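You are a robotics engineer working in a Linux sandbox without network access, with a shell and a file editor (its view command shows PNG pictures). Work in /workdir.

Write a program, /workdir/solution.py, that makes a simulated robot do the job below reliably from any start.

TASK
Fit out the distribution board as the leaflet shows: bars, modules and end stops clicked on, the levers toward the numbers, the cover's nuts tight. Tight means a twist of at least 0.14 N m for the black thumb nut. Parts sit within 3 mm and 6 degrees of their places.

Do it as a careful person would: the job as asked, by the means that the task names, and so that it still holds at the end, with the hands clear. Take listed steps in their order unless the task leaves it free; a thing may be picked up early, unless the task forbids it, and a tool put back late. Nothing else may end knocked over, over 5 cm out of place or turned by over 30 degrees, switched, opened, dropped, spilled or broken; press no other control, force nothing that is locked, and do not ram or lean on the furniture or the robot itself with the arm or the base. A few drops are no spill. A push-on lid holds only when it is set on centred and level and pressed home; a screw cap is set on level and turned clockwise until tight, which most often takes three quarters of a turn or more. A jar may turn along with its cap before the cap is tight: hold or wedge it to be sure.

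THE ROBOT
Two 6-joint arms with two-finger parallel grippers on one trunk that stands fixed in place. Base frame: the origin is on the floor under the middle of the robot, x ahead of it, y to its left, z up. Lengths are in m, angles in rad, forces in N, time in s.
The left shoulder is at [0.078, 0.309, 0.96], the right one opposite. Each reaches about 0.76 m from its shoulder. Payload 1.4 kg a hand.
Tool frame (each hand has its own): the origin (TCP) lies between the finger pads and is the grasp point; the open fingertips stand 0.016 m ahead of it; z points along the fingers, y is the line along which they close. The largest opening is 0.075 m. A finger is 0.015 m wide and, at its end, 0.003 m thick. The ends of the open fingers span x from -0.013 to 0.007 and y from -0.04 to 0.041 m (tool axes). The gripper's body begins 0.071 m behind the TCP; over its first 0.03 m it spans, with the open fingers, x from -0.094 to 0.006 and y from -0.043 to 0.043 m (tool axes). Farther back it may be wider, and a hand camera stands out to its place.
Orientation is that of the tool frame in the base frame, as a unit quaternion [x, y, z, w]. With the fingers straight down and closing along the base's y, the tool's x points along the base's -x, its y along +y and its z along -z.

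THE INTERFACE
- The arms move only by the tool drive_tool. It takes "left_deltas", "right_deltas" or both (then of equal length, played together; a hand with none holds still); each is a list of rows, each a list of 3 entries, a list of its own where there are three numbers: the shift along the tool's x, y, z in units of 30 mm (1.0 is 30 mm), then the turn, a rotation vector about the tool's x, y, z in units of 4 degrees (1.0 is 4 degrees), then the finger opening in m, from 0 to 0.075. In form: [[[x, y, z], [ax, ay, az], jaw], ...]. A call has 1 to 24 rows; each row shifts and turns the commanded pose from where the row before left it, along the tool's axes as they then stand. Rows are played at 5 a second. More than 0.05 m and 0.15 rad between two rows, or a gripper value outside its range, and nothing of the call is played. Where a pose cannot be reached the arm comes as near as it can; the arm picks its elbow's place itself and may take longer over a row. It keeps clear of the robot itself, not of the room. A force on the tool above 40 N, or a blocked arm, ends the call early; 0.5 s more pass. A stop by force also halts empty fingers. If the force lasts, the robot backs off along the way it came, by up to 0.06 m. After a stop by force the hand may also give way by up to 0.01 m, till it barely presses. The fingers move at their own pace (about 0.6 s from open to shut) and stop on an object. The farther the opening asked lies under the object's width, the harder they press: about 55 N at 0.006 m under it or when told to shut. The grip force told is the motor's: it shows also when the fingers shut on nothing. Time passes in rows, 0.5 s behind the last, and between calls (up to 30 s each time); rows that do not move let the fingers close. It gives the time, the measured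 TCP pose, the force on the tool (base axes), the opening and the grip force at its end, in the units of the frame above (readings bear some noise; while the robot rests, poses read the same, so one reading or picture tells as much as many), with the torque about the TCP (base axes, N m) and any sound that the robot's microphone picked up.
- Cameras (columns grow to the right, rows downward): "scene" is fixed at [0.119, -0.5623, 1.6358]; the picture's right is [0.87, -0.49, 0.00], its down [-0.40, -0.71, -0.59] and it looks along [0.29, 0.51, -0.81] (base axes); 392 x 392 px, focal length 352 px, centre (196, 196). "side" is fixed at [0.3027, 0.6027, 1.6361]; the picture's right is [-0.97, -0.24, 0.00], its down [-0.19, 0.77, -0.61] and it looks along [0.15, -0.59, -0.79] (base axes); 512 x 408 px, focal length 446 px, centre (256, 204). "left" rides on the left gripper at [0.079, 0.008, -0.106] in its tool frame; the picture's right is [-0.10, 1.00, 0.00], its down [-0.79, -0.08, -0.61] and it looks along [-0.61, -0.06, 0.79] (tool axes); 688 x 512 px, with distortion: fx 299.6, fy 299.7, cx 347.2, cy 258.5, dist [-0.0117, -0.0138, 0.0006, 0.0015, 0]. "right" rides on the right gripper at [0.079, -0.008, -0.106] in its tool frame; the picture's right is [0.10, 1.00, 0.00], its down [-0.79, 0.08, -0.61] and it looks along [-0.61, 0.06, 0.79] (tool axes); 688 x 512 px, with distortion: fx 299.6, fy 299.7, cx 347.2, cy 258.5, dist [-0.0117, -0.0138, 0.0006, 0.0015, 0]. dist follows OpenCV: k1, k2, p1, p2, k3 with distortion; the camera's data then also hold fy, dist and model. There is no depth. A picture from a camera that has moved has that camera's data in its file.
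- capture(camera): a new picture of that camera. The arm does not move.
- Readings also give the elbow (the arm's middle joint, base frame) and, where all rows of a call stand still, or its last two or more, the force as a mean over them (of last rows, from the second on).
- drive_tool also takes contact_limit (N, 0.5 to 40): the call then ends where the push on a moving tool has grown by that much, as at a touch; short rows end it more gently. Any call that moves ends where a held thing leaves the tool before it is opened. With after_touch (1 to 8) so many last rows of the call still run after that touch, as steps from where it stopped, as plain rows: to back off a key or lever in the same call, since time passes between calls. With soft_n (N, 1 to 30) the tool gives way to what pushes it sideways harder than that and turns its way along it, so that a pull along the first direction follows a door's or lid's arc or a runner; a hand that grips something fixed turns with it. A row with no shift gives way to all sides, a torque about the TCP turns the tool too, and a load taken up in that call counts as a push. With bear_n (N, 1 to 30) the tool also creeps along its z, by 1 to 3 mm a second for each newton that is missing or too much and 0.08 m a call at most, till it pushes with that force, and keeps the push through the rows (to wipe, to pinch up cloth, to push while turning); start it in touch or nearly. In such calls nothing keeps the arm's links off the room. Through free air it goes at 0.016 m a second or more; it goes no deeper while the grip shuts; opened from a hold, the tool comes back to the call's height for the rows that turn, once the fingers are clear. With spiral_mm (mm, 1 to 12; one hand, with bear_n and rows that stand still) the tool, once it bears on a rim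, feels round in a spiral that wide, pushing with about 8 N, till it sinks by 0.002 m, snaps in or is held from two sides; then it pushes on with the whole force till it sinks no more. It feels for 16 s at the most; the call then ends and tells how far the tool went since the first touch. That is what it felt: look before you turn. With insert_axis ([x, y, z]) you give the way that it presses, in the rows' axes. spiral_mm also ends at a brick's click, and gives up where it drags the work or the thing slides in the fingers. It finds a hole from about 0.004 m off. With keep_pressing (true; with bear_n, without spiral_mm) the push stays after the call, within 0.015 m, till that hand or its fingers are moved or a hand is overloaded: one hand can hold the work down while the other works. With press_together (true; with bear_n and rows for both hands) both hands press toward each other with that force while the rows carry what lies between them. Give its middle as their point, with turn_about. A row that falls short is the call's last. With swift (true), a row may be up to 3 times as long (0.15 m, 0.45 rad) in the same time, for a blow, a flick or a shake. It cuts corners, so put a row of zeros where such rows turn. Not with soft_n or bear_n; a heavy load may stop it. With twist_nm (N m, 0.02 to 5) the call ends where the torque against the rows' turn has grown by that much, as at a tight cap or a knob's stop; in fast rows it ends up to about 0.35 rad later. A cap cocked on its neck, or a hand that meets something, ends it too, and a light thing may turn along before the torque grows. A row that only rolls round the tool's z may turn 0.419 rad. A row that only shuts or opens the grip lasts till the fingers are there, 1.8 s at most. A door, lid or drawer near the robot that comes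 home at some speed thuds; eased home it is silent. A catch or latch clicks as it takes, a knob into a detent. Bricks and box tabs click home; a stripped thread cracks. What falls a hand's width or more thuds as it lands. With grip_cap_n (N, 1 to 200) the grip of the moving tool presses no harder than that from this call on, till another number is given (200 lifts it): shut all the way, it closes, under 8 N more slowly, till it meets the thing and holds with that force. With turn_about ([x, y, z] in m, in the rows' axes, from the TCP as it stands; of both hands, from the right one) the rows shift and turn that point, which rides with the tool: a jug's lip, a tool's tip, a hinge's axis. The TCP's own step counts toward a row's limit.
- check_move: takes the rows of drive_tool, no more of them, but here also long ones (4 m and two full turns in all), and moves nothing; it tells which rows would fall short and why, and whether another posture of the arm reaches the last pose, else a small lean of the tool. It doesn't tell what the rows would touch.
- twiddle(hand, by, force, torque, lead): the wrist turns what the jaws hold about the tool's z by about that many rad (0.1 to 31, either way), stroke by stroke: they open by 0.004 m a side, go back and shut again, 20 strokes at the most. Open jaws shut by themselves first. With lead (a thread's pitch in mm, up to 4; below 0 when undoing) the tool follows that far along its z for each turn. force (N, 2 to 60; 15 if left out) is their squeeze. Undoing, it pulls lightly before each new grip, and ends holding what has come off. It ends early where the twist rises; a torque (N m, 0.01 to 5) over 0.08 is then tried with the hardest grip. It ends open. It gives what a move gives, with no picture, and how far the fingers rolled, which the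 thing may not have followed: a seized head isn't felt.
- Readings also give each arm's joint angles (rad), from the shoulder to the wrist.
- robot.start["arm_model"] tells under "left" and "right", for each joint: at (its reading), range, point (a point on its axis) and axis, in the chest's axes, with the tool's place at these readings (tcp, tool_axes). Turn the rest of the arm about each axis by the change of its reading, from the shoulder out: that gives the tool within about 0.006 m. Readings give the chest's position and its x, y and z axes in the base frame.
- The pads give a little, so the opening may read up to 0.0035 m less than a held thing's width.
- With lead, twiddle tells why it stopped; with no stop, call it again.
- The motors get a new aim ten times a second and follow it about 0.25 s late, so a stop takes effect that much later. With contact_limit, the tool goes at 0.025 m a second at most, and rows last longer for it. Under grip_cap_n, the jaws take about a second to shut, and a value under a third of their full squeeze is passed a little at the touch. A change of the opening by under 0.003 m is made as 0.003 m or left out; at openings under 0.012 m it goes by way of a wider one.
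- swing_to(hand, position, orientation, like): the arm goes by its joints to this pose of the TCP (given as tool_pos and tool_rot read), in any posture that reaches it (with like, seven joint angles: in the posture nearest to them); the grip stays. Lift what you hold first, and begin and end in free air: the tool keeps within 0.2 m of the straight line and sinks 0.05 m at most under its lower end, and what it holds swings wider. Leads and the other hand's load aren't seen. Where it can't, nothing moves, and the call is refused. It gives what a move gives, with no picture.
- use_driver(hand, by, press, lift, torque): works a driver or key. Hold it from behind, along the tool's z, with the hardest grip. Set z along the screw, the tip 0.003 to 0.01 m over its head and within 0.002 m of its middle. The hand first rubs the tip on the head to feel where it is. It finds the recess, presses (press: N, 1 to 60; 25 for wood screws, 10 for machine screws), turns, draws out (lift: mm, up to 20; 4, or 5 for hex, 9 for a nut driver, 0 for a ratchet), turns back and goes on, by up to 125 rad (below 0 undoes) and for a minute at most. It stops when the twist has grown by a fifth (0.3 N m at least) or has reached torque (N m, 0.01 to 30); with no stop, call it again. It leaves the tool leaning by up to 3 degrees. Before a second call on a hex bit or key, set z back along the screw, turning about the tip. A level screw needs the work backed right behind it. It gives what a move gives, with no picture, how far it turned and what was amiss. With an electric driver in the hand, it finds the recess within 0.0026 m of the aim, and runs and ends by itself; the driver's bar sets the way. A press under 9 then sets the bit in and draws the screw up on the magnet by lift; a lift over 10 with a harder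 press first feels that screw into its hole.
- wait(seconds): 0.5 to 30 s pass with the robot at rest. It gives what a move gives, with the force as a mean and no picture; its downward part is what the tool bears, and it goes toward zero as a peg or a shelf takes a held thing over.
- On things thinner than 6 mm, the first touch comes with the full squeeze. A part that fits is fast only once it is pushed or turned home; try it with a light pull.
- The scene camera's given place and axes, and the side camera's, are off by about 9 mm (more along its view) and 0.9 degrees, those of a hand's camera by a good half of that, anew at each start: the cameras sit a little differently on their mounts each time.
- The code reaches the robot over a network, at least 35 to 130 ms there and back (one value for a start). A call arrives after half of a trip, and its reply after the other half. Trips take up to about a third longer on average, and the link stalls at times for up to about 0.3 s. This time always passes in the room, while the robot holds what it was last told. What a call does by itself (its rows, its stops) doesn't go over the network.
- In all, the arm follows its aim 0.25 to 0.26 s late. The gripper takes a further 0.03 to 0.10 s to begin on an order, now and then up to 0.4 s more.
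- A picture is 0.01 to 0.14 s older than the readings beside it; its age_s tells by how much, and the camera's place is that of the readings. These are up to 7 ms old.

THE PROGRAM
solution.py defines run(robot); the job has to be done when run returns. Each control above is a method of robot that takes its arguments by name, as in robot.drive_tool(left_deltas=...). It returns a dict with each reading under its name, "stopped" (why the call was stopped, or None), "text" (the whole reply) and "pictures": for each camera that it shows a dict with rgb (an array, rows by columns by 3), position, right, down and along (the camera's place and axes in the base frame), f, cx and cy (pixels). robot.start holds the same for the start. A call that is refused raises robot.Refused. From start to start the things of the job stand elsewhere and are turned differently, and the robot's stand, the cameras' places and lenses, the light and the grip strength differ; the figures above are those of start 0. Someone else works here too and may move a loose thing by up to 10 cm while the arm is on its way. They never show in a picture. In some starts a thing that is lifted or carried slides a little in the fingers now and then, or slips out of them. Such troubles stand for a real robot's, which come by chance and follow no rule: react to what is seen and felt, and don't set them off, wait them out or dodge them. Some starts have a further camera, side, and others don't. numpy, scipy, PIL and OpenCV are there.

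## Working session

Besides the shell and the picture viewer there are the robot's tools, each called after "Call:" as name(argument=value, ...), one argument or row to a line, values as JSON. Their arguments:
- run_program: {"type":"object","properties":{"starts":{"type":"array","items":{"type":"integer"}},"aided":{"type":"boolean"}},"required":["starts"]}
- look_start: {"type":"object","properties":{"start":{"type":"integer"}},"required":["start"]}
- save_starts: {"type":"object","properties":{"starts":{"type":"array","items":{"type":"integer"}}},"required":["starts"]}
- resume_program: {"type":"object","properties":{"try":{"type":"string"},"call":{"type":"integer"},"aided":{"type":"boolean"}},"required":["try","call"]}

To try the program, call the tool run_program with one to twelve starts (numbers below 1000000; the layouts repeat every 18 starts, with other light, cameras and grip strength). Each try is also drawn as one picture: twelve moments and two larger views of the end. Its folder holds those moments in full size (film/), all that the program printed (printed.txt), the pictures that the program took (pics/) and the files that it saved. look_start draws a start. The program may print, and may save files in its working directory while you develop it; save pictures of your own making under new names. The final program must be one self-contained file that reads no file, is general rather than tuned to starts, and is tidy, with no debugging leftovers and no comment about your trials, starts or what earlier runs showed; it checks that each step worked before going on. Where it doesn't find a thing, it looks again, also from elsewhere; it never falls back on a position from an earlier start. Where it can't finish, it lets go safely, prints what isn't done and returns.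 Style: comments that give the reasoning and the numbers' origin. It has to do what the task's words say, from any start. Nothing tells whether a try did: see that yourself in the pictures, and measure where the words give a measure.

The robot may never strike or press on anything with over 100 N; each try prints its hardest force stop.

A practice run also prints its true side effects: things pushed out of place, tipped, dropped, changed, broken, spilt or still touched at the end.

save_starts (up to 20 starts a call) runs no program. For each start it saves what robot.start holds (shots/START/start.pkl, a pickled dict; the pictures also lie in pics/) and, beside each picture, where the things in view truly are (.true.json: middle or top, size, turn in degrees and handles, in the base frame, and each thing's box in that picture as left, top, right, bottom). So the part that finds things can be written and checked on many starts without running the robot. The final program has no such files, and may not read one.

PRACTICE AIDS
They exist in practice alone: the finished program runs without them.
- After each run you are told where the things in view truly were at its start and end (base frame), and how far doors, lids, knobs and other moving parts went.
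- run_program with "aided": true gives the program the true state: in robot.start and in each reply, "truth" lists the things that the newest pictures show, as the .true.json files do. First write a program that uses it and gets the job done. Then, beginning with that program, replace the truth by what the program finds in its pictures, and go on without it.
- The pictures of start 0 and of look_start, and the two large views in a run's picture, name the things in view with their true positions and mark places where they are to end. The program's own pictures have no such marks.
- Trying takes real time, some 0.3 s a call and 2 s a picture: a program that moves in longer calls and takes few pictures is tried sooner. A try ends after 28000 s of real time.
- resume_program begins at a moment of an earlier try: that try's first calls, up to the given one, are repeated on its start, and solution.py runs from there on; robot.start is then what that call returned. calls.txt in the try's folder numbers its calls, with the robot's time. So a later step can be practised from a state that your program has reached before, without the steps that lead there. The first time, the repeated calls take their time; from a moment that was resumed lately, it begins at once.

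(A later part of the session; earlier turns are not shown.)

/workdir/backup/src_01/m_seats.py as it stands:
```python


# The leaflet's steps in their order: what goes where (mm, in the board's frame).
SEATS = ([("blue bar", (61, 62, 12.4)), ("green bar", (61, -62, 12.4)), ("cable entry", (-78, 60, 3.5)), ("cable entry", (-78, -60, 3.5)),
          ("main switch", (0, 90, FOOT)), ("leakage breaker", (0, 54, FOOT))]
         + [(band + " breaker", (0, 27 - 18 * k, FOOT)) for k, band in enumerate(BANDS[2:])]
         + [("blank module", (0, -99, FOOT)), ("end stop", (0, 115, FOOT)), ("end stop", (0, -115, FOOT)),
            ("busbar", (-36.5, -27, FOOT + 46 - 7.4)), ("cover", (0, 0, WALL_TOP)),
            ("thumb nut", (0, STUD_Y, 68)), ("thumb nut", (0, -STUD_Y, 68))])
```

```bash
cd /workdir; cat src/g_arm.py src/o_job.py src/m_seats.py
```

```text
# ---------------------------------------------------------------------------
# Moving an arm
# ---------------------------------------------------------------------------
ROW_SHIFT, ROW_TURN, ROWS_PER_CALL = 0.045, 0.135, 24  # a tenth under the limits of a row
WIDE_OPEN = 0.075
STIFFNESS = np.array([80.0, 80, 80, 10, 10, 10])  # N m/rad; fits the force readings against command minus angle


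class Trouble(Exception):
    """A step did not go as planned; the caller looks again and retries."""


def camera_pose(picture):
    U, _, V = np.linalg.svd(np.column_stack([picture["right"], picture["down"], picture["along"]]))
    return pose(picture["position"], U @ V)


class Lag:
    """How far the joints stop short of their commands, learnt at each move by a Kalman filter.

    The lag is a bias from the weight (6), friction against the way each joint turns (6), and a wander of the
    commanded point by about a millimetre that fades within some rows (3).
    """

    WANDER = 1.3 * MM
    USUAL = np.array([0, -5, 0, 0, 0, 0, 2.5, 15.5, 9, 9, 7, 5, 0, 0, 0]) * 1e-3
    SPREAD = np.concatenate([np.array([1.5, 5, 5, 4, 2, 2]) * 1e-3, 0.3 * USUAL[6:12], [WANDER] * 3])

    def __init__(self, side):
        self.side = side
        self.x = self.USUAL.copy()
        self.P = np.diag(self.SPREAD ** 2)

    def effects(self, q, way):
        J = jacobian(self.side, q)
        return np.hstack([np.eye(6), np.diag(way), np.linalg.solve(J.T @ J + 1e-4 * np.eye(6), J.T)[:, :3]])

    def command(self, q, step):
        """The command that ends a step at q. A joint that hardly turns is left in the middle of its friction."""
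        return q + self.effects(q, np.clip(step / 2e-3, -1, 1)) @ self.x

    def fade(self, rows, travel):
        keep = 0.9 ** (rows + 1)
        self.x[12:] *= keep
        self.P[12:] *= keep
        self.P[:, 12:] *= keep
        self.P[12:, 12:] += np.eye(3) * (1 - keep ** 2) * self.WANDER ** 2
        self.P[:6, :6] += np.diag(np.array([1, 25, 25, 16, 4, 1]) * 1e-6 * (0.01 + min(travel, 1.0)))

    def learn(self, q, command, step, last_step):
        """Only joints that turned, or that stick beyond their friction, tell anything; a brisk stop tells less."""
        off = command - self.command(q, np.zeros(6))
        use = (step * np.sign(off) > 2.5e-3) | (np.abs(off) > self.x[6:12])
        H = self.effects(q, np.sign(off))[use]
        S = H @ self.P @ H.T + np.diag(2e-3 ** 2 + (0.15 * last_step[use]) ** 2)
        miss = (command - q)[use] - H @ self.x
        if miss @ np.linalg.solve(S, miss) < 60:  # else something was in the way
            gain = self.P @ H.T @ np.linalg.inv(S)
            self.x = np.clip(self.x + gain @ miss, self.USUAL - 3 * self.SPREAD, self.USUAL + 3 * self.SPREAD)
            self.P -= gain @ H @ self.P


class Arm:
    def __init__(self, robot, name, calibration):
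        self.robot, self.name, self.calibration = robot, name, calibration
        self.side = 1 if name == "left" else -1
        self.held, self.grip = None, None  # the thing in the hand, and its pose in the tool frame
        self.first_grip, self.grip_doubt = None, 0.0  # that pose as first known, and within how many mm or degrees
        self.most_shown = 0.0  # the largest share of the thing that the hand's camera has seen
        self.holding, self.closed = 0.0, 0.0  # its width, and the reading when the jaws had shut on it
        self.read(robot.start)
        self.mount = inv(forward(self.side, self.q)) @ camera_pose(robot.start["pictures"][name])
        self.aim = forward(self.side, self.q)  # the commanded pose, which the rows start from
        self.jaw = WIDE_OPEN
        self.command = self.q.copy()
        self.adrift = False  # the commanded pose is only guessed
        self.lag = Lag(self.side)
        self.other = None
        self.heard = ""  # the sounds during its moves

    def read(self, reply):
        """The joint angles are told to about 1 mrad and the TCP to 0.1 mm: use both."""
        T = pose(reply[self.name + "_tool_pos"], Rotation.from_quat(reply[self.name + "_tool_rot"]).as_matrix())
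        q = np.delete(reply[self.name + "_joint angles"], 2)
        weight = np.array([10.0, 10, 10, 1, 1, 1])
        J = jacobian(self.side, q) * weight[:, None]
        miss = twist_between(forward(self.side, q), T) * weight
        self.q = q + np.linalg.solve(J.T @ J + 0.3 * np.eye(6), J.T @ miss)
        self.width = reply[self.name + "_gripper_width"]
        self.force = np.array(reply[self.name + "_contact_force"])
        self.torque = np.array(reply[self.name + "_ft_torque"])
        self.carry()

    def tool(self):
        return self.calibration.tool(self.side, self.q)

    def carry(self):
        if self.held:
            self.held.T = self.tool() @ self.grip

    def has_lost(self):
        return self.held is not None and self.width < self.closed - 2.5 * MM

    def lose_track(self):
        """A stop, or a routine of the robot's own, has moved the commanded pose to about where the tool is."""
        self.command, self.aim, self.adrift = self.q, forward(self.side, self.q), True

    def regain_track(self):
        """Rows are relative, but a swing sets the commanded pose outright. If it is refused, a later one will do."""
        T = forward(self.side, self.command)
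        with contextlib.suppress(self.robot.Refused):
            self.read(self.robot.swing_to(hand=self.name, position=T[:3, 3].tolist(), like=np.insert(self.q, 2, 0).tolist(),
                                          orientation=Rotation.from_matrix(T[:3, :3]).as_quat().tolist()))
            self.aim, self.adrift = T, False

    def bodies(self, T=None, jaw=None):
        """The hand, the forearm and what is held, with the tool at T."""
        T = self.tool() if T is None else T
        held = [Body(self.held.shape, T @ self.grip)] if self.held else []
        return hand_at(self.side, T, self.width if jaw is None else jaw) + links_at(self.side, T) + held

    def set_jaw(self, opening, **options):
        self.jaw = min(opening, WIDE_OPEN)
        self.lag.fade(1, 0)
        return play({self: [self.command]}, **options)

    def rows(self, commands, jaw):
        rows = []
        for q in commands:
            T = forward(self.side, q)
            step = inv(self.aim) @ T
            rows.append([(step[:3, 3] / 0.03).tolist(), (rotvec(step[:3, :3]) / (4 * DEG)).tolist(), float(jaw)])
            self.aim, self.command = T, q
        return rows

    def lead(self, path):
        """Commands that make the joints themselves follow a path of angles."""
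        return [self.lag.command(q, q - before) for before, q in zip([self.q] + path, path)]

    def follow(self, path, free=True, **options):
        """Go along a path. Only a move that ends in free air tells the lag."""
        before = self.q
        self.lag.fade(len(path) - 1, np.abs(path[-1] - before).max())
        reply = play({self: self.lead(path)}, **options)
        if free and not self.adrift:
            self.lag.learn(self.q, self.command, self.q - before, path[-1] - ([before] + path)[-2])
        return reply

    def push(self, q, force, point):
        """How much farther than q to command each joint so that a point of the tool, held up, pushes with this force."""
        q = q + self.calibration.zeros(self.side)
        return jacobian(self.side, q).T @ np.concatenate([force, cross(forward(self.side, q)[:3, :3] @ point, force)]) / STIFFNESS

    def motors(self, T):
        q, room = self.calibration.motors(self.side, T)
        if room < 0.005:
            raise Trouble("the %s arm cannot reach there" % self.name)
        return q

    def line(self, T, step, start=None):
        """Joint angles along the straight line from where the tool is to the pose T, a step (m) apart."""
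        start = self.tool() if start is None else start
        way = twist_between(start, T)
        count = max(1, math.ceil(max(norm(way[:3]), 0.2 * norm(way[3:])) / step))
        return [self.motors(blend(start, T, (k + 1) / count)) for k in range(count)]

    def nudge(self, T, point, height=0.3):
        """Joint angles a small step nearer to T. The place of one point of the tool counts most, and the sticky
        second and fifth joints are spared where the others can do it with a slight tilt."""
        tool = self.tool()
        J = jacobian(self.side, self.q + self.calibration.zeros(self.side))
        J[:3] -= skew(tool[:3, :3] @ point) @ J[3:]
        want = np.concatenate([apply(T, point) - apply(tool, point), twist_between(tool, T)[3:]])
        weight = np.array([1, 1, height, 0.05, 0.05, 0.05]) ** 2
        return self.q + np.linalg.solve(J.T * weight @ J + np.diag([0, 0.15, 0.02, 0, 0.045, 0]) ** 2, J.T * weight @ want)

    def settle(self, T, tolerance, point=PAD, tries=5, height=0.3):
        """Nudge until a point of the tool is within the tolerance of its goal; a miss in height counts only in part."""
        miss = np.inf
        for attempt in range(tries + 1):
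            tool, before = self.tool(), miss
            miss = max(norm((apply(T, point) - apply(tool, point)) * (1, 1, height)), 0.04 * norm(twist_between(tool, T)[3:]))
            if DEBUG and (attempt == tries and miss > tolerance or DEBUG > 1): print('   settle', attempt, (apply(tool, point) - apply(T, point)) / MM, 'miss %.1f' % (miss / MM), 'room %.2f' % self.calibration.motors(self.side, T)[1], self.force)
            if miss < tolerance or attempt == tries or min(miss, before) > 6 * MM and attempt:  # the last: it is blocked
                return miss
            self.follow(self.line(T, 5 * MM) if miss > 4 * MM else [self.nudge(T, point, height)])

    def within_limits(self, commands):
        """The commands with further ones between them where a step would be too long for a row."""
        result, last, T = [], self.command, self.aim
        for q in commands:
            q = np.clip(q, np.maximum(LOWEST, (-9, -9, FOREARM_BEND + 0.03, -9, -9, -9)) + 0.005, HIGHEST - 0.005)
            count = 1
            while True:
                between = last + np.outer(np.arange(1, count + 1) / count, q - last)
                stack = [T] + list(forward(self.side, between))
                steps = np.array([twist_between(a, b) for a, b in zip(stack, stack[1:])])
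                if np.linalg.norm(steps[:, :3], axis=1).max() < ROW_SHIFT and np.linalg.norm(steps[:, 3:], axis=1).max() < ROW_TURN:
                    break
                count += 1
            result += list(between)
            last, T = q, stack[-1]
        return result

    def picture(self):
        return self.robot.capture(camera=self.name)["pictures"][self.name]


def play(commands, **options):
    """Send lists of joint commands, one for each row, to one arm or both at once; gives the last reply.

    A stop is a trouble unless the options ask for one.
    """
    commands = {arm: arm.within_limits(qs) for arm, qs in commands.items()}
    length, first = max(len(qs) for qs in commands.values()), next(iter(commands))
    calls = -(-length // ROWS_PER_CALL)
    for k in range(calls):
        part = range(k * length // calls, (k + 1) * length // calls)
        rows = {arm.name + "_deltas": arm.rows([qs[min(i, len(qs) - 1)] for i in part], arm.jaw)
                for arm, qs in commands.items()}
        if DEBUG: q_before = {arm: arm.q for arm in commands}
        reply = first.robot.drive_tool(**rows, **options)
        first.read(reply)
        first.other.read(reply)
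        if DEBUG: record_move(commands, part, q_before, reply)
        first.heard += reply.get("heard") or ""
        for arm in commands:
            if reply["stopped"] or any(key.startswith(arm.name) and "out of reach" in key for key in reply):
                arm.lose_track()
            if arm.has_lost():
                raise Trouble("the %s has slipped from the %s hand" % (arm.held.kind.name, arm.name))
        if reply["stopped"] and not options:
            raise Trouble("the %s arm was stopped: %s" % (first.name, reply["stopped"]))
        if reply["stopped"]:
            break
    return reply


# ---------------------------------------------------------------------------
# The job
# ---------------------------------------------------------------------------
# Joint angles, the same for both arms, from which the hands' cameras see the whole table from several sides.
SURVEY = np.array([(0.06, 0.34, 1.5, 1.37, 1.42, 0.03), (0.18, 0.58, 1.33, 1.1, 2.0, -1.75), (0.55, 0.41, 1.66, 0.84, 2.26, -1.88),
                   (0.38, 0.45, 1.45, 1.25, 1.6, 0.6), (0.08, 0.72, 1.19, 1.26, 0.9, 1.82), (-0.31, 0.68, 1.44, 0.73, 0.97, 1.93)])
MOST_TROUBLES, MOST_ACTIONS = 8, 30  # for one part


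def move_both(scene, q):
    play({arm: [q, q] for arm in scene.arms})


def calibrate_cameras(scene):
    for q in SURVEY:
        move_both(scene, q)
        shots = []
        for jaw in (WIDE_OPEN, 0.04, 0.012):
            for arm in scene.arms:
                arm.jaw = jaw
            play({arm: [q] * 3 for arm in scene.arms})
            shots.append([(arm.picture(), arm.width) for arm in scene.arms])
        with contextlib.suppress(Trouble):
            for arm, own in zip(scene.arms, zip(*shots)):
                calibrate_camera(arm, own)
            return
    raise Trouble("the hands' cameras do not show the fingers")


def survey(scene, vary=0.0):
    """Look over the whole table and find every loose thing anew. With `vary` (rad) it looks from other places."""
    views = []
    for q in SURVEY + vary * np.random.default_rng().uniform(-1, 1, SURVEY.shape):
        move_both(scene, q)
        views.append([scene.view(arm) for arm in scene.arms])
    move_both(scene, HOME)
    views = [view for k in (0, 3, 4, 2, 5, 1) for view in views[k]]  # those that show the base best come first
    scene.things = [thing for thing in scene.things if thing.fitted]
    if not scene.fixtures:
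        scene.calibrate(views)
    for view in views:
        scene.anchor(view)
    if not scene.fixtures:
        scene.find_fixtures(views)
    scene.find_things(views)
    if DEBUG: print('SURVEY', *['%s %s %s%.2f' % (t.kind.name, t.middle(), '' if t.flat else 'PROPPED ', t.score) for t in scene.things if not t.fitted], 'missing %s' % [k for k in KINDS if scene.missing(KINDS[k])], sep='\n  ')


def seat_of(scene, place):
    return scene.base.T @ pose(np.array(place) * MM)


def choose(scene, kind, seat):
    """The loose thing of a kind for a seat: the one in hand, else the leftmost for a seat on the left."""
    loose = [thing for thing in scene.things if thing.kind is kind and not thing.fitted]
    side = 1 if seat[1, 3] > scene.base.T[1, 3] else -1
    return max(loose, key=lambda thing: side * thing.middle()[1] + any(arm.held is thing for arm in scene.arms), default=None)


def advance(scene, thing, seat, doubt, park=False, away_from=None):
    """Do the next step that brings a thing nearer to its seat or, to park it, to a free place. Gives that step's verb."""
    planner = Planner(scene, thing, doubt, away_from=away_from)
    steps, cost = planner.plan(seat, park)
    if not steps and not np.isfinite(planner.starts()[0]).any():
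        steps = [step for step in [planner.drag()] if step]
        blocker = not steps and not park and blocker_of(scene, thing)
        if blocker:
            put_aside(scene, blocker, doubt, thing)
            return "clear"
    if not steps:
        raise Trouble("there is no way to bring the %s to its seat" % thing.kind.name)
    if DEBUG: print('PLAN', thing.kind.name, show_steps(steps), '%.1f' % cost, 't=%.0f call %d cpu %.0f' % (scene.arms[0].robot.t, scene.arms[0].robot.n, time.process_time()))
    ACTIONS[steps[0].verb](scene, thing, *steps)
    return steps[0].verb


def put_aside(scene, thing, doubt, away_from=None):
    seat = seat_of(scene, dict(SEATS)[thing.kind.name])
    for _ in range(6):
        if advance(scene, thing, seat, doubt, True, away_from) == "set down" and thing.flat:
            return
    raise Trouble("the %s cannot be put aside" % thing.kind.name)


def in_the_way(scene, wanted):
    """A thing other than the wanted one that is in a hand or lies in the base; or None."""
    held = [arm.held for arm in scene.arms if arm.held]
    strays = [thing for thing in scene.things if not thing.fitted and thing.shape is not COVER and overlap(thing, scene.base) > 0.5]
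    return next((thing for thing in held or strays if thing is not wanted), None)


def recover(scene):
    """After a trouble: forget what has been dropped and get the hands clear."""
    for arm in scene.arms:
        if arm.has_lost():
            scene.things.remove(arm.held)
            arm.held = None
    for arm in scene.arms:
        with contextlib.suppress(Trouble):
            if height_of(arm.bodies()) < 0.08:
                rise(scene, arm)


def install(scene, kind, seat):
    """Bring one part to its seat, whatever happens on the way. Gives whether it is there."""
    troubles = surveys = 0
    for _ in range(MOST_ACTIONS):
        try:
            thing, doubt = choose(scene, kind, seat), min(0.3 * troubles, 1.0)
            stray = in_the_way(scene, thing)
            if stray:
                put_aside(scene, stray, doubt)
            elif thing:
                advance(scene, thing, seat, doubt)
                if thing.fitted:
                    return True
            else:
                for arm in scene.arms:
                    go_home(scene, arm)
                survey(scene, min(0.08 * surveys, 0.16))
                surveys += 1
        except Trouble as trouble:
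            print("%s: %s" % (kind.name, trouble))
            troubles += 1
            recover(scene)
        if troubles > MOST_TROUBLES or surveys > 4:
            break
    return False


def begin(robot):
    calibration = Calibration()
    left, right = (Arm(robot, name, calibration) for name in ("left", "right"))
    left.other, right.other = right, left
    scene = Scene(calibration, (left, right))
    calibrate_cameras(scene)
    survey(scene)
    return scene


# The leaflet's steps in their order: what goes where (mm, in the board's frame).
SEATS = ([("blue bar", (61, 62, 13)), ("green bar", (61, -62, 13)), ("cable entry", (-78, 60, 3.5)), ("cable entry", (-78, -60, 3.5)),
          ("main switch", (0, 90, FOOT)), ("leakage breaker", (0, 54, FOOT))]
         + [(band + " breaker", (0, 27 - 18 * k, FOOT)) for k, band in enumerate(BANDS[2:])]
         + [("blank module", (0, -99, FOOT)), ("end stop", (0, 115, FOOT)), ("end stop", (0, -115, FOOT)),
            ("busbar", (-36.5, -27, FOOT + 46 - 7.4)), ("cover", (0, 0, WALL_TOP)),
            ("thumb nut", (0, STUD_Y, 68)), ("thumb nut", (0, -STUD_Y, 68))])
```

```bash
cd /workdir; cat src/c_models.py src/j_routes.py src/k_grasps.py; cat dev/dv.py
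```

```text
# ---------------------------------------------------------------------------
# The parts (mm, measured in close pictures). Each is given as it sits in the
# board: x away from the robot, y along the rail, origin under its middle.
# ---------------------------------------------------------------------------
WALL_TOP = 25.0
FOOT = 6.0  # height at which modules and end stops stand when on the rail
STUD_Y = 133.0
SEAT_BORDERS = (122, 108, 72, 36, 18, 0, -18, -36, -54, -72, -90, -108, -122)
BANDS = ("red", "black", "yellow", "blue", "blue", "red", "green", "red", "green")


def make_base():
    walls = (3, WALL_TOP)
    solids = [box((-80, 80), (-146, 146), (0, 3), "plastic"), box((76, 80), (-146, 146), walls, "plastic"),
              box((-80, -76), (-47.5, 47.5), walls, "plastic"), box((-17.5, 17.5), (-122, 122), (3, 10.5), "rail")]
    for s in (1, -1):
        solids += [box((-76, 76), (s * 142, s * 146), walls, "plastic"),
                   box((-80, -76), (s * 72.5, s * 146), walls, "plastic"),
                   box((s * 27, s * 33), (-119, 119), (3, FOOT), "plastic"),
                   box((53, 69), (s * 15, s * 109), (3, 12.4), "plastic"),
                   rod(0, s * STUD_Y, 5.7, (3, 65), "plastic"), rod(0, s * STUD_Y, 3, (65, 76), "steel"),
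                   rod(61, s * 24, 2.2, (12.4, 17.5), "plastic", 8), rod(61, s * 100, 2.2, (12.4, 17.5), "plastic", 8)]
    solids += [decal((-52, -44), ys, 3, band) for *ys, band in zip(SEAT_BORDERS[1:], SEAT_BORDERS[2:], BANDS)]
    solids += [decal((-3, 3), (a - 3, b + 3), 10.5, "slot") for a, b in zip(SEAT_BORDERS, SEAT_BORDERS[1:])]
    return Shape(solids)


def make_module(width, band):
    h = width / 2 - 0.2
    solids = [box((-42.5, 42.5), (-h, h), (5, 46), "plastic"), box((-22.5, 22.5), (-h, h), (46, 70), "plastic"),
              box((-42.5, -18), (-h, h), (0, 5), "plastic"), box((18, 42.5), (-h, h), (0, 5), "plastic")]
    if band:
        solids += [box((-18.7, -12.8), (3 - h, h - 3), (70, 76), band), decal((8, 21.3), (1 - h, h - 1), 70, band),
                   decal((-13, -3), (3 - h, h - 3), 70, "slot")]
        solids += [decal((s * 34.6, s * 38.4), (y - 4.4, y + 4.4), 46, "black")
                   for s in (1, -1) for y in ((0,) if width < 20 else (-9, 9))]
    if band == "black":  # the leakage breaker's test button
        solids.append(box((10.5, 18.5), (-12, -1), (70, 71.5), "orange"))
    return Shape(solids, 2.5)


def make_bar(colour):
    screws = [rod(0, y, 2.6, (21, 22.3), "steel", 6) for y in range(-35, 36, 10)]
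    return Shape([box((-6, 6), (-44.3, 44.3), (0, 13.8), colour), box((-3.7, 3.7), (-39.7, 39.7), (13.8, 21), "brass")] + screws, 2.5)


def make_busbar():
    solids = [box((-3, 3), (-62, 62), (7.4, 12.4), "copper")]
    solids += [box((-1, 1), (y - 3, y + 3), (0, 7.4), "copper") for y in range(-54, 55, 18)]
    solids += [box((-3, 3), (y - 8.8, y + 8.8), (12.4, 20.4), "tab") for y in (-40, 0, 40)]
    return Shape(solids, 2.0)


def make_cover():
    top = (40, 43)
    solids = []
    for s in (1, -1):
        solids += [box((s * 23.5, s * 80), (-146, 146), top, "plastic"),
                   box((-23.5, 23.5), (s * 108.5, s * 146), top, "plastic"),
                   box((s * 77, s * 80), (-146, 146), (0, top[0]), "plastic"),
                   box((-77, 77), (s * 143, s * 146), (0, top[0]), "plastic"),
                   box((s * 53.2, s * 59.4), (-70, 70), (top[1], 61), "rib"),
                   rod(0, s * STUD_Y, 3.3, (top[1] - 0.01, top[1] + 0.02), "slot", 10, True)]
        for layer, (paint, half, near, far) in enumerate((("black", 14.5, 39.5, 65.5), ("yellow", 11.5, 42.5, 64))):
            corners = ((far, 95 - half), (far, 95 + half), (near, 95))
            solids.append(Solid([(s * x, -s * y, top[1] + dz) for x, y in corners for dz in (-0.01, 0.02 + 0.02 * layer)],
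                                paint, True))
    return Shape(solids)


BASE, COVER, BUSBAR = make_base(), make_cover(), make_busbar()
STOP = Shape([box((-24, 24), (-5, 5), (5, 40), "grey"), box((-24, -18), (-5, 5), (0, 5), "grey"),
              box((18, 24), (-5, 5), (0, 5), "grey")], 2.0)
ENTRY = Shape([box((-6.85, -2.6), (-15.6, 15.6), (0, 21.1), "black"), box((2.6, 6.85), (-15.6, 15.6), (0, 21.1), "black"),
               box((-2.6, 2.6), (-11.7, 11.7), (0, 21.1), "black")], 2.0)
NUT = Shape([rod(0, 0, 11, (4, 13.7), "charcoal", 20), rod(0, 0, 6, (0, 4), "charcoal"),
             rod(0, 0, 2.5, (13.69, 13.72), "hole", 10, True)], 2.0)
REST = Shape([box((s * 1.7, s * 11), (-65, 65), (0, 12), "stand") for s in (1, -1)])


# A finger in slices: z, its back and front in x, and its thickness (tool frame, from its outline in the hand's camera).
FINGER_SLICES = ((16.5, -5, 6, 2.5), (7, -14.2, 7, 3.6), (-3, -21.4, 6.5, 5.6), (-15, -28, 7.2, 7.8),
                 (-29, -36.7, 7, 14.2), (-45, -50, 7, 21))


def make_finger(s, paint, pad=0.0):
    rings = [[(x, s * y, z + pad) for x in (back - pad, front + pad) for y in (0.45 - pad, 0.45 + thick + pad)]
             for z, back, front, thick in FINGER_SLICES]
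    root = [(x, s * y, z) for x, z in ((9, -72), (9, -43), (-95, -46), (-95, -72)) for y in (-0.5, 26)]
    return Shape([Solid(a + b, paint) for a, b in zip(rings, rings[1:])] + [Solid(root, "unknown")], 2.5)


def make_palm(side):
    """The gripper's body, the wrist and the camera, whose own front is left out so as not to block its view."""
    lens = pose((79, 8 * side, -106), ry(-37.5 * DEG))
    camera = apply(lens, [(x, y, z) for x in (-22, 22) for y in (-23, 23) for z in (-14, -30)])
    return Shape([box((-95, 10), (-47, 47), (-101, -50), "unknown"), rod(-44, 0, 35, (-205, -101), "unknown", 8),
                  Solid(camera, "unknown"), box((-15, 62), (-20, 20), (-140, -122), "unknown")], 7.0)


PAD = np.array([0, 0, 0.01])  # the middle of the pads at the fingertips
FINGERS = [make_finger(s, "finger") for s in (1, -1)]
FINGER_MASKS = [make_finger(s, "unknown", 0.8) for s in (1, -1)]
PALMS = {side: make_palm(side) for side in (1, -1)}


def fingers_at(shapes, T, jaw):
    return [Body(shape, T @ pose((0, s * jaw / 2, 0))) for s, shape in zip((1, -1), shapes)]


def hand_at(side, T, jaw):
    return fingers_at(FINGERS, T, jaw) + [Body(PALMS[side], T)]


# ---------------------------------------------------------------------------
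# Getting from one pose to another without touching anything
# ---------------------------------------------------------------------------
def height_of(bodies):
    """How far the lowest corner of some bodies is above the table."""
    return min((body.shape.corners @ body.T[2, :3]).min() + body.T[2, 3] for body in bodies) - TABLE_Z


def gap(bodies, obstacles, enough=0.03):
    return min(height_of(bodies), clearance(bodies, obstacles, enough))


def raised(arm, T, rise):
    """The pose so much higher. Where the arm is too short or too cramped for that, the hand leans as it rises."""
    pads, height = apply(T, PAD), height_of(arm.bodies(T)) + rise
    axis = unit(cross(pads - shoulder(arm.side), Z))
    for lean in (0, 3, -3, 6, -6, 10, -10, 15, -15, 22, -22):
        leant = twisted(T, np.concatenate([rise * Z, axis * lean * DEG]), pads)
        leant = shifted(leant, max(0.0, height - height_of(arm.bodies(leant))) * Z)
        if arm.calibration.motors(arm.side, leant)[1] > 0.06:
            return leant
    raise Trouble("the %s arm cannot rise there" % arm.name)


def above(arm, T, obstacles, clear=0.014):
    """The nearest pose over T in which hand and load are clear of everything."""
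    rises = np.arange(0.02, 0.13, 0.01)
    return raised(arm, T, next((rise for rise in rises if gap(arm.bodies(shifted(T, rise * Z), arm.jaw), obstacles) > clear), 0.13))


def swing(arm, a, b):
    """Joint angles on the way from a to b, a row apart, beginning and ending gently."""
    stack = forward(arm.side, a + np.outer(np.linspace(0, 1, 9), b - a))
    steps = np.array([twist_between(p, q) for p, q in zip(stack, stack[1:])])
    rows = 8 * max(np.linalg.norm(steps[:, :3], axis=1).max() / ROW_SHIFT, np.linalg.norm(steps[:, 3:], axis=1).max() / ROW_TURN)
    pace = np.concatenate([[0.5], np.ones(max(0, math.ceil(rows - 0.9))), [0.5]])
    return list(a + np.outer(np.cumsum(pace) / pace.sum(), b - a))


def route(arm, goal, obstacles, margin=0.012):
    """Joint angles for a way to the pose: up, across and down. It crosses higher than the tallest part (76 mm), so
    that a thing which somebody has moved is not hit either."""
    start, jaw = arm.tool(), max(arm.width, arm.jaw)
    least = min(gap(arm.bodies(T, jaw), obstacles, margin) for T in (start, goal)) - 2 * MM

    def free(path, least):
        between = [q for a, b in zip(path, path[1:]) for q in ((a + b) / 2, b)]
        return all(gap(arm.bodies(arm.calibration.tool(arm.side, q), jaw), obstacles, margin) >= least for q in between)

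    path = swing(arm, arm.q, arm.motors(goal))
    if len(path) <= 2 and free([arm.q] + path, least):
        return path
    rng = np.random.default_rng(0)
    for detour, height in itertools.product((0, 0.15, 0.15, 0.3, 0.3, 0.3, 0.45, 0.45), (0.09, 0.12, 0.16, 0.21)):
        with contextlib.suppress(Trouble):
            over = [raised(arm, T, height - low) if (low := height_of(arm.bodies(T))) < height else T for T in (start, goal)]
            up, down = arm.line(over[0], 0.02), arm.line(goal, 0.02, over[1])
            a, b = up[-1], arm.motors(over[1])
            via = np.clip((a + b) / 2 + detour * rng.normal(size=6) * (1, 1, 1, 1, 0.5, 0), LOWEST + 0.3, HIGHEST - 0.3)
            across = swing(arm, a, via) + swing(arm, via, b) if detour else swing(arm, a, b)
            if free([a] + across[:-1], margin) and free(up, least) and free(across[-1:] + down, least):
                return up * (over[0] is not start) + across + down * (over[1] is not goal)
    raise Trouble("no free way for the %s arm" % arm.name)


# ---------------------------------------------------------------------------
# Ways to hold each kind of thing
# ---------------------------------------------------------------------------
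def grips_of(kind):
    """Pairs of faces to grip: the axis across them, their distance, and where the pads may go, with a cost (mm)."""
    half = kind.shape.high[1] / MM
    if kind.shape.high[2] > 0.065:  # a module: by its nose, by a shoulder, or by its flanks
        offsets = (-3, 0, 3) if half < 10 else (-9, 0, 9)
        return [(X, 45, [((0, y, 58), abs(y) * 0.01) for y in offsets]),
                (Z, 46, [((x, y, 23), 0.3) for x in (-36, 36) for y in offsets[::2]]),
                (Y, 2 * half, [((x, 0, z), 0.2) for x, z in ((0, 55), (-28, 33), (28, 33))])]
    if kind.shape is STOP:
        return [(X, 48, [((0, y, z), y * y * 0.01) for y in (-5, -3, 0, 3, 5) for z in (22, 30)]),
                (Z, 35, [((0, y, 22.5), 0.2 + y * y * 0.01) for y in (-5, -3, 3, 5)]), (Y, 10, [((0, 0, 28), 0.1)])]
    if kind.shape is ENTRY:
        return [(X, 14, [((0, y, 14), abs(y) * 0.02) for y in (-7, 0, 7)]), (Y, 32, [((0, 0, 14), 0.3)]), (Z, 22, [((0, 0, 11), 0.3)])]
    if kind.shape is NUT:
        return [(rz(a * DEG) @ X, 22, [((0, 0, 10), 0.0), ((0, 0, 11.5), 0.1)]) for a in range(0, 180, 15)]
    if kind.shape is BUSBAR:
        return [(X, 6, [((0, y, 18), abs(y) * 0.01) for y in (-40, 0, 40)]),
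                (Y, 17.6, [((x, y, z), 0.4 + abs(y) * 0.01) for x in (-5, 5) for y in (-40, 0, 40) for z in (19.5, 21.5)]),
                (Z, 20.4, [((x, y, 10.2), 0.4) for x in (-5, 5) for y in (-40, -35, 0, 35, 40)]),
                (Z, 12.4, [((x, y, 6.2), 0.5) for x in (-5, 5) for y in (-58, -22, -18, 18, 22, 58)])]
    if kind.shape is COVER:
        return [(X, 6.2, [((x, y, z), abs(y) * 0.02 + (z - 53) * 0.05) for x in (-56.3, 56.3) for y in (-15, 0, 15) for z in (53, 56)])]
    return [(X, 12, [((0, y, z), abs(y) * 0.01 + (z - 11) * 0.03) for y in (-24, -12, 0, 12, 24) for z in (11, 14)]),
            (Z, 21, [((x, y, 10.5), 0.1) for x in (-3, 3) for y in (-30, 0, 30)])]


class Grasps:
    """All grasps of a kind, as poses of the tool in the thing's frame: the hand swivels about the jaws' axis."""

    known = {}

    def __init__(self, kind):
        found, thing = [], [Body(kind.shape, np.eye(4))]
        for axis, width, places in grips_of(kind):
            first = -Z if abs(axis[2]) < 0.5 else -Y
            for angle in np.arange(-170, 181, 10) * DEG:
                along = rot(axis * angle) @ first
                for place, cost in places if along[2] < 0.5 else ():
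                    for y in (axis, -axis):
                        T = pose(np.array(place) * MM, frame(y, along)) @ pose(-PAD)
                        if clearance(hand_at(1, T, (width + 5) * MM), thing, 3 * MM) > 1.5 * MM:
                            found.append((T, width * MM, cost))
        self.T, self.width, self.cost = map(np.array, zip(*found))

    @classmethod
    def of(cls, kind):
        key = tuple(kind.shape.high[:2]) + (kind.shape.high[2] > 0.065,)
        if key not in cls.known:
            cls.known[key] = cls(kind)
        return cls.known[key]
"""development helpers"""
import sys,pickle,glob,os,time
for _f in sorted(glob.glob('/workdir/src/[a-y]_*.py')): exec(compile(open(_f).read(),_f,'exec'))
DEBUG=False
np.set_printoptions(precision=3,suppress=True,linewidth=170)
def cam_pose(p): 
    U,_,V=np.linalg.svd(np.column_stack([p['right'],p['down'],p['along']])); return pose(p['position'],U@V)
def grid(ims,n):
    ims=list(ims); h=max(i.shape[0] for i in ims); w=max(i.shape[1] for i in ims)
    ims=[cv2.copyMakeBorder(i,0,h-i.shape[0],0,w-i.shape[1],0) for i in ims]
    while len(ims)%n: ims.append(np.zeros_like(ims[0]))
    return np.vstack([np.hstack(ims[i:i+n]) for i in range(0,len(ims),n)])
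def overlay(view,bodies,others,table,size=None,s=2,label='',pad=25,gamma=1.0,full=False):
    es=[Edges(view,[b],[o for o in list(bodies)+list(others) if o is not b],table,limit=3000) for b in bodies]
    uv=np.vstack([view.project(e.P) for e in es])
    x0=y0=0; x1,y1=view.size
    if len(uv) and not full:
        x0,y0=np.maximum(uv.min(0)-pad,0).astype(int); x1,y1=np.minimum(uv.max(0)+pad,view.size).astype(int)
    if size: s=min(size[0]/(x1-x0),size[1]/(y1-y0))
    im=np.ascontiguousarray(view.rgb[y0:y1,x0:x1,::-1])
    if gamma!=1: im=(255*(im/255.)**gamma).astype('u1')
    im=cv2.resize(im,None,fx=s,fy=s,interpolation=cv2.INTER_CUBIC)
    for e in es:
        if not len(e): continue
        uv,n,_=e.in_picture(view,e.P)
        for u,m in zip(uv,n):
            c=(u-[x0,y0]+0.5)*s-0.5; t=np.array([-m[1],m[0]])*2
            cv2.line(im,tuple(np.round((c-t)*16).astype(int)),tuple(np.round((c+t)*16).astype(int)),(255,0,255),1,cv2.LINE_AA,4)
    im=np.ascontiguousarray(im[::-1,::-1]); cv2.putText(im,label,(3,14),0,0.5,(0,255,255),1); return im
def rectify(view,T,xr,yr,z,res,grid_mm=10):
    """picture on plane z of frame T; X up, Y left (mm)"""
    xs=np.arange(xr[1],xr[0],-res); ys=np.arange(yr[1],yr[0],-res)
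    P=np.stack(np.broadcast_arrays(xs[:,None],ys[None,:],float(z)),-1)*MM
    uv=view.project(apply(T,P)).astype('f4'); im=cv2.remap(np.ascontiguousarray(view.rgb[...,::-1]),uv[...,0],uv[...,1],cv2.INTER_CUBIC)
    if grid_mm:
      for x in range(int(np.ceil(xr[0]/grid_mm))*grid_mm,int(xr[1]),grid_mm):
        cv2.putText(im,str(x),(0,int((xr[1]-x)/res)+4),0,0.35,(0,255,255))
        for y in range(int(np.ceil(yr[0]/grid_mm))*grid_mm,int(yr[1]),grid_mm): cv2.circle(im,(int(round((yr[1]-y)/res)),int(round((xr[1]-x)/res))),1,(255,0,255),-1)
      for y in range(int(np.ceil(yr[0]/grid_mm))*grid_mm,int(yr[1]),grid_mm): cv2.putText(im,str(y),(int((yr[1]-y)/res)-8,10),0,0.35,(0,255,255))
    return im
def refit_planes(shape,items,table,fixed=(),iters=4,sig=1.5,verbose=True,ps=0.01):
    """items: (view, T, others). Free offsets of all planes, with per-view poses. Prints changes."""
    nP=len(shape.planes); d=np.zeros(nP); tw=np.zeros((len(items),6))
    E=[Edges(v,[Body(shape,T)],o,(table if table is not None else T),limit=3000) for v,T,o in items]
    for it in range(iters):
        span=[4,3,2.5,2,2,2][it]; N=nP+6*len(items); rows=[];res=[];ws=[]
        for k,((v,T,o),e) in enumerate(zip(items,E)):
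            src=shape.source[e.index]; i1=shape.first[src[:,0]]+src[:,1]; i2=shape.first[src[:,0]]+src[:,2]
            A=np.stack([shape.planes[i1,:3],shape.planes[i2,:3]],1).astype(float); Ai=T[:3,:3]@np.linalg.pinv(A)
            P=e.P+Ai[:,:,0]*d[i1,None]+Ai[:,:,1]*d[i2,None]; P=apply(twisted(np.eye(4),tw[k],T[:3,3]),P)
            off,found,gain=e.measure(v,P,span); J=np.zeros((len(P),N)); r=np.arange(len(P))
            J[r,i1]=np.einsum('ij,ij->i',Ai[:,:,0],e.side)*gain; J[r,i2]=np.einsum('ij,ij->i',Ai[:,:,1],e.side)*gain
            J[:,nP+6*k:nP+6*k+6]=np.hstack([e.side,np.cross(P-T[:3,3],e.side)])*gain[:,None]
            rows.append(J); res.append(off); ws.append(found**2*e.weight*4)
        J=np.vstack(rows); r=np.concatenate(res); w0=np.concatenate(ws)
        pr=np.r_[np.full(nP,1/(sig*MM)**2),np.tile([1/ps**2]*3+[1/.03**2]*3,len(items))]
        for k,s in enumerate(shape.solids):
            sl=slice(shape.first[k],shape.first[k]+len(s.planes))
            if s.print_only: pr[sl][np.abs(s.planes[:,2])>.9]=1e10
        for k,n in fixed:
            s=shape.solids[k]; pr[shape.first[k]:shape.first[k]+len(s.planes)][np.abs(s.planes[:,:3]@n)>.9]=1e11
        x=np.r_[d,tw.ravel()]; st=np.zeros(N)
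        for _ in range(4):
            w=w0/(1+((r-J@st)/(0.35*span))**2)**2; H=J.T@(J*w[:,None])+np.diag(pr); st=np.linalg.solve(H,J.T@(w*r)-pr*x)
        x+=st; d=x[:nP]; tw=x[nP:].reshape(-1,6)
    sd=np.sqrt(np.diag(np.linalg.inv(H)))[:nP]; names=list(COLOURS)
    for k,s in enumerate(shape.solids):
        if s.smooth and len(s.planes)>8:
            sl=slice(shape.first[k],shape.first[k]+len(s.planes)); n=s.planes[:,:3]; m=np.abs(n[:,2])<.5
            W=1/sd[sl][m]; c=np.linalg.lstsq(np.c_[n[m,:2],np.ones(m.sum())]*W[:,None],d[sl][m]*W,rcond=None)[0]
            top=np.argmax(n[:,2]); print(k,names[s.paint],'rod centre',np.round((s.corners.mean(0)[:2]+c[:2])*1e3,1),'dr %.1f'%(c[2]*1e3),'top %.1f'%((s.corners[:,2].max()+d[sl][top])*1e3)); continue
        out=[]
        for ax in range(3):
            for sg in(-1,1):
                j=np.argmax(s.planes[:,ax]*sg); g=shape.first[k]+j
                out.append(('%6.1f'%(sg*(-s.planes[j,3]+d[g])*1e3))+('?' if sd[g]>0.6*MM else ' '))
        print('%2d %-8s'%(k,names[s.paint]),'x',out[0],out[1],'y',out[2],out[3],'z',out[4],out[5])
    return [twisted(T,t) for (v,T,o),t in zip(items,tw)]
def logged(fn):
    import traceback
    def run(robot):
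        sys.stdout=open('log.txt','w',buffering=1); t0=time.time()
        try: fn(robot)
        except Exception: traceback.print_exc(file=sys.stdout); sys.__stdout__.write('EXC\n')
        print('wall %.0f cpu %.0f'%(time.time()-t0,time.process_time()))
    return run
def make_arms(robot):
    cal=Calibration(); L,R=Arm(robot,'left',cal),Arm(robot,'right',cal); L.other,R.other=R,L; return cal,L,R
class Counted:
    """robot wrapper that counts calls and logs them"""
    def __init__(s,robot,n=0): s.__dict__.update(robot=robot,n=n,verbose=False,t=0)
    def __getattr__(s,k):
        v=getattr(s.robot,k)
        if not callable(v) or k=='Refused': return v
        def f(**kw):
            if s.n>s.__dict__.get('limit',1e9): raise Watchdog()
            s.n+=1; r=v(**kw); s.t=r.get('time_s',s.t)
            extra={x:r[x] for x in r if not x.startswith(('left_','right_','chest','left joints allow','right joints allow','taken')) and x not in('time_s','text','pictures','stopped','truth','stops so far')}
            if extra or r.get('stopped'): print('   [call %d %s]'%(s.n,k),r.get('stopped'),extra)
            return r
        return f
def _ids():
    d={'kind:'+k:v for k,v in KINDS.items()}; d.update({'shape:'+k:v.shape for k,v in KINDS.items()}); d.update(basekind=BASE_KIND,base=BASE,rest=REST); return d
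def save_state(name,obj,robot):
    ids={id(v):k for k,v in _ids().items()}; ids[id(robot)]='robot'
    class P(pickle.Pickler):
        def persistent_id(s,o): return ids.get(id(o))
    P(open(name+'.state','wb')).dump((obj,robot.n)); print('STATE',name,'at call',robot.n,'t',robot.t)
def load_state(path,robot):
    ids=_ids(); ids['robot']=robot
    class U(pickle.Unpickler):
        def persistent_load(s,k): return ids[k]
    obj,robot.n=U(open(path,'rb')).load(); return obj
class Stub: pass
def offline(state,start):
    """load a state offline; gives (obj, viewer) where viewer(path, jaw) makes a View from a saved picture"""
    import json
    robot=Stub(); robot.start=pickle.load(open(f'/workdir/shots/{start}/start.pkl','rb'))
    o=load_state(state,robot); sc=o[0] if isinstance(o,tuple) else o
    cal,L,R=make_arms(robot); m0={'left':L.mount,'right':R.mount}
    def viewer(path,jaw):
        p=json.load(open(path.replace('.png','.json'))); p['rgb']=cv2.imread(path)[...,::-1].copy()
        a=[a for a in sc.arms if a.name in os.path.basename(path)][0]
        a.q=inverse(a.side,camera_pose(p)@inv(m0[a.name]))[0]; a.width=jaw
        return sc.view(a,p)
    return o,viewer

def where(arm,S):
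    d=inv(S)@arm.tool()@arm.grip; return 'off %s turn %s F %s w %.1f'%((d[:3,3]/MM).round(1),(rotvec(d[:3,:3])/DEG).round(1),arm.force,arm.width/MM)
def show_steps(steps):
    return ' '.join('%s%s%d/%d'%(x.verb[:2],x.arm.name[0].upper(),round(np.degrees(np.arccos(np.clip(-(x.T@x.grasp@leaning(x.lean))[2,2],-1,1)))),round(x.width/MM))+'!'*bool(x.room<.01)+('~%d'%round(x.lean/DEG) if x.lean else '') for x in steps)
def debug_picture(scene,view):
    """remember the believed state with each picture, to draw overlays offline"""
    n=view.arm.robot.n
    st=dict(n=n,arm=view.arm.name,T=view.T,f=view.f,centre=view.centre,k=view.k,base=scene.base.T,things=[(t.kind.name,t.T,t.fitted,t.flat) for t in scene.things],hand=[b.T for b in view.hand],stand=[f.T for f in scene.fixtures],jpg=cv2.imencode('.jpg',view.rgb[...,::-1],[1,95])[1])
    pickle.dump(st,open('looks.pkl','ab')); print('   [look %d %s]'%(n,view.arm.name))
def dev_run(robot,resume=None,first=0,last=99,per_part=170):
    """the job with checkpoints"""
    robot=Counted(robot)
    scene=load_state(resume,robot) if resume else begin(robot)
    for k,(name,place) in list(enumerate(SEATS))[first:last]:
        print('=====',k,name); save_state('p%d'%k,scene,robot); robot.limit=robot.n+per_part
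        if not install(scene,KINDS[name],seat_of(scene,place)): print('GAVE UP',name); break
    else: save_state('p%d'%(k+1),scene,robot)
    for arm in scene.arms: go_home(scene,arm)
    return scene

def grip_change(a,b):
    d=b@inv(a); return '%s%s'%(((apply(d,PAD)-PAD)/MM).round(1),(rotvec(d[:3,:3])/DEG).round(1))
def record_move(commands,part,q_before,reply):
    import inspect
    who=[f.function for f in inspect.stack(0)[2:5]]
    for a,qs in commands.items():
        pickle.dump(dict(n=a.robot.n,side=a.side,before=q_before[a],cmds=[qs[min(i,len(qs)-1)] for i in part],after=a.q,who=who,x=a.lag.x.copy(),held=a.held and a.held.kind.name,force=a.force,torque=a.torque,stopped=reply['stopped'],t=reply['time_s']),open('moves.pkl','ab'))
class Watchdog(Exception): pass
```

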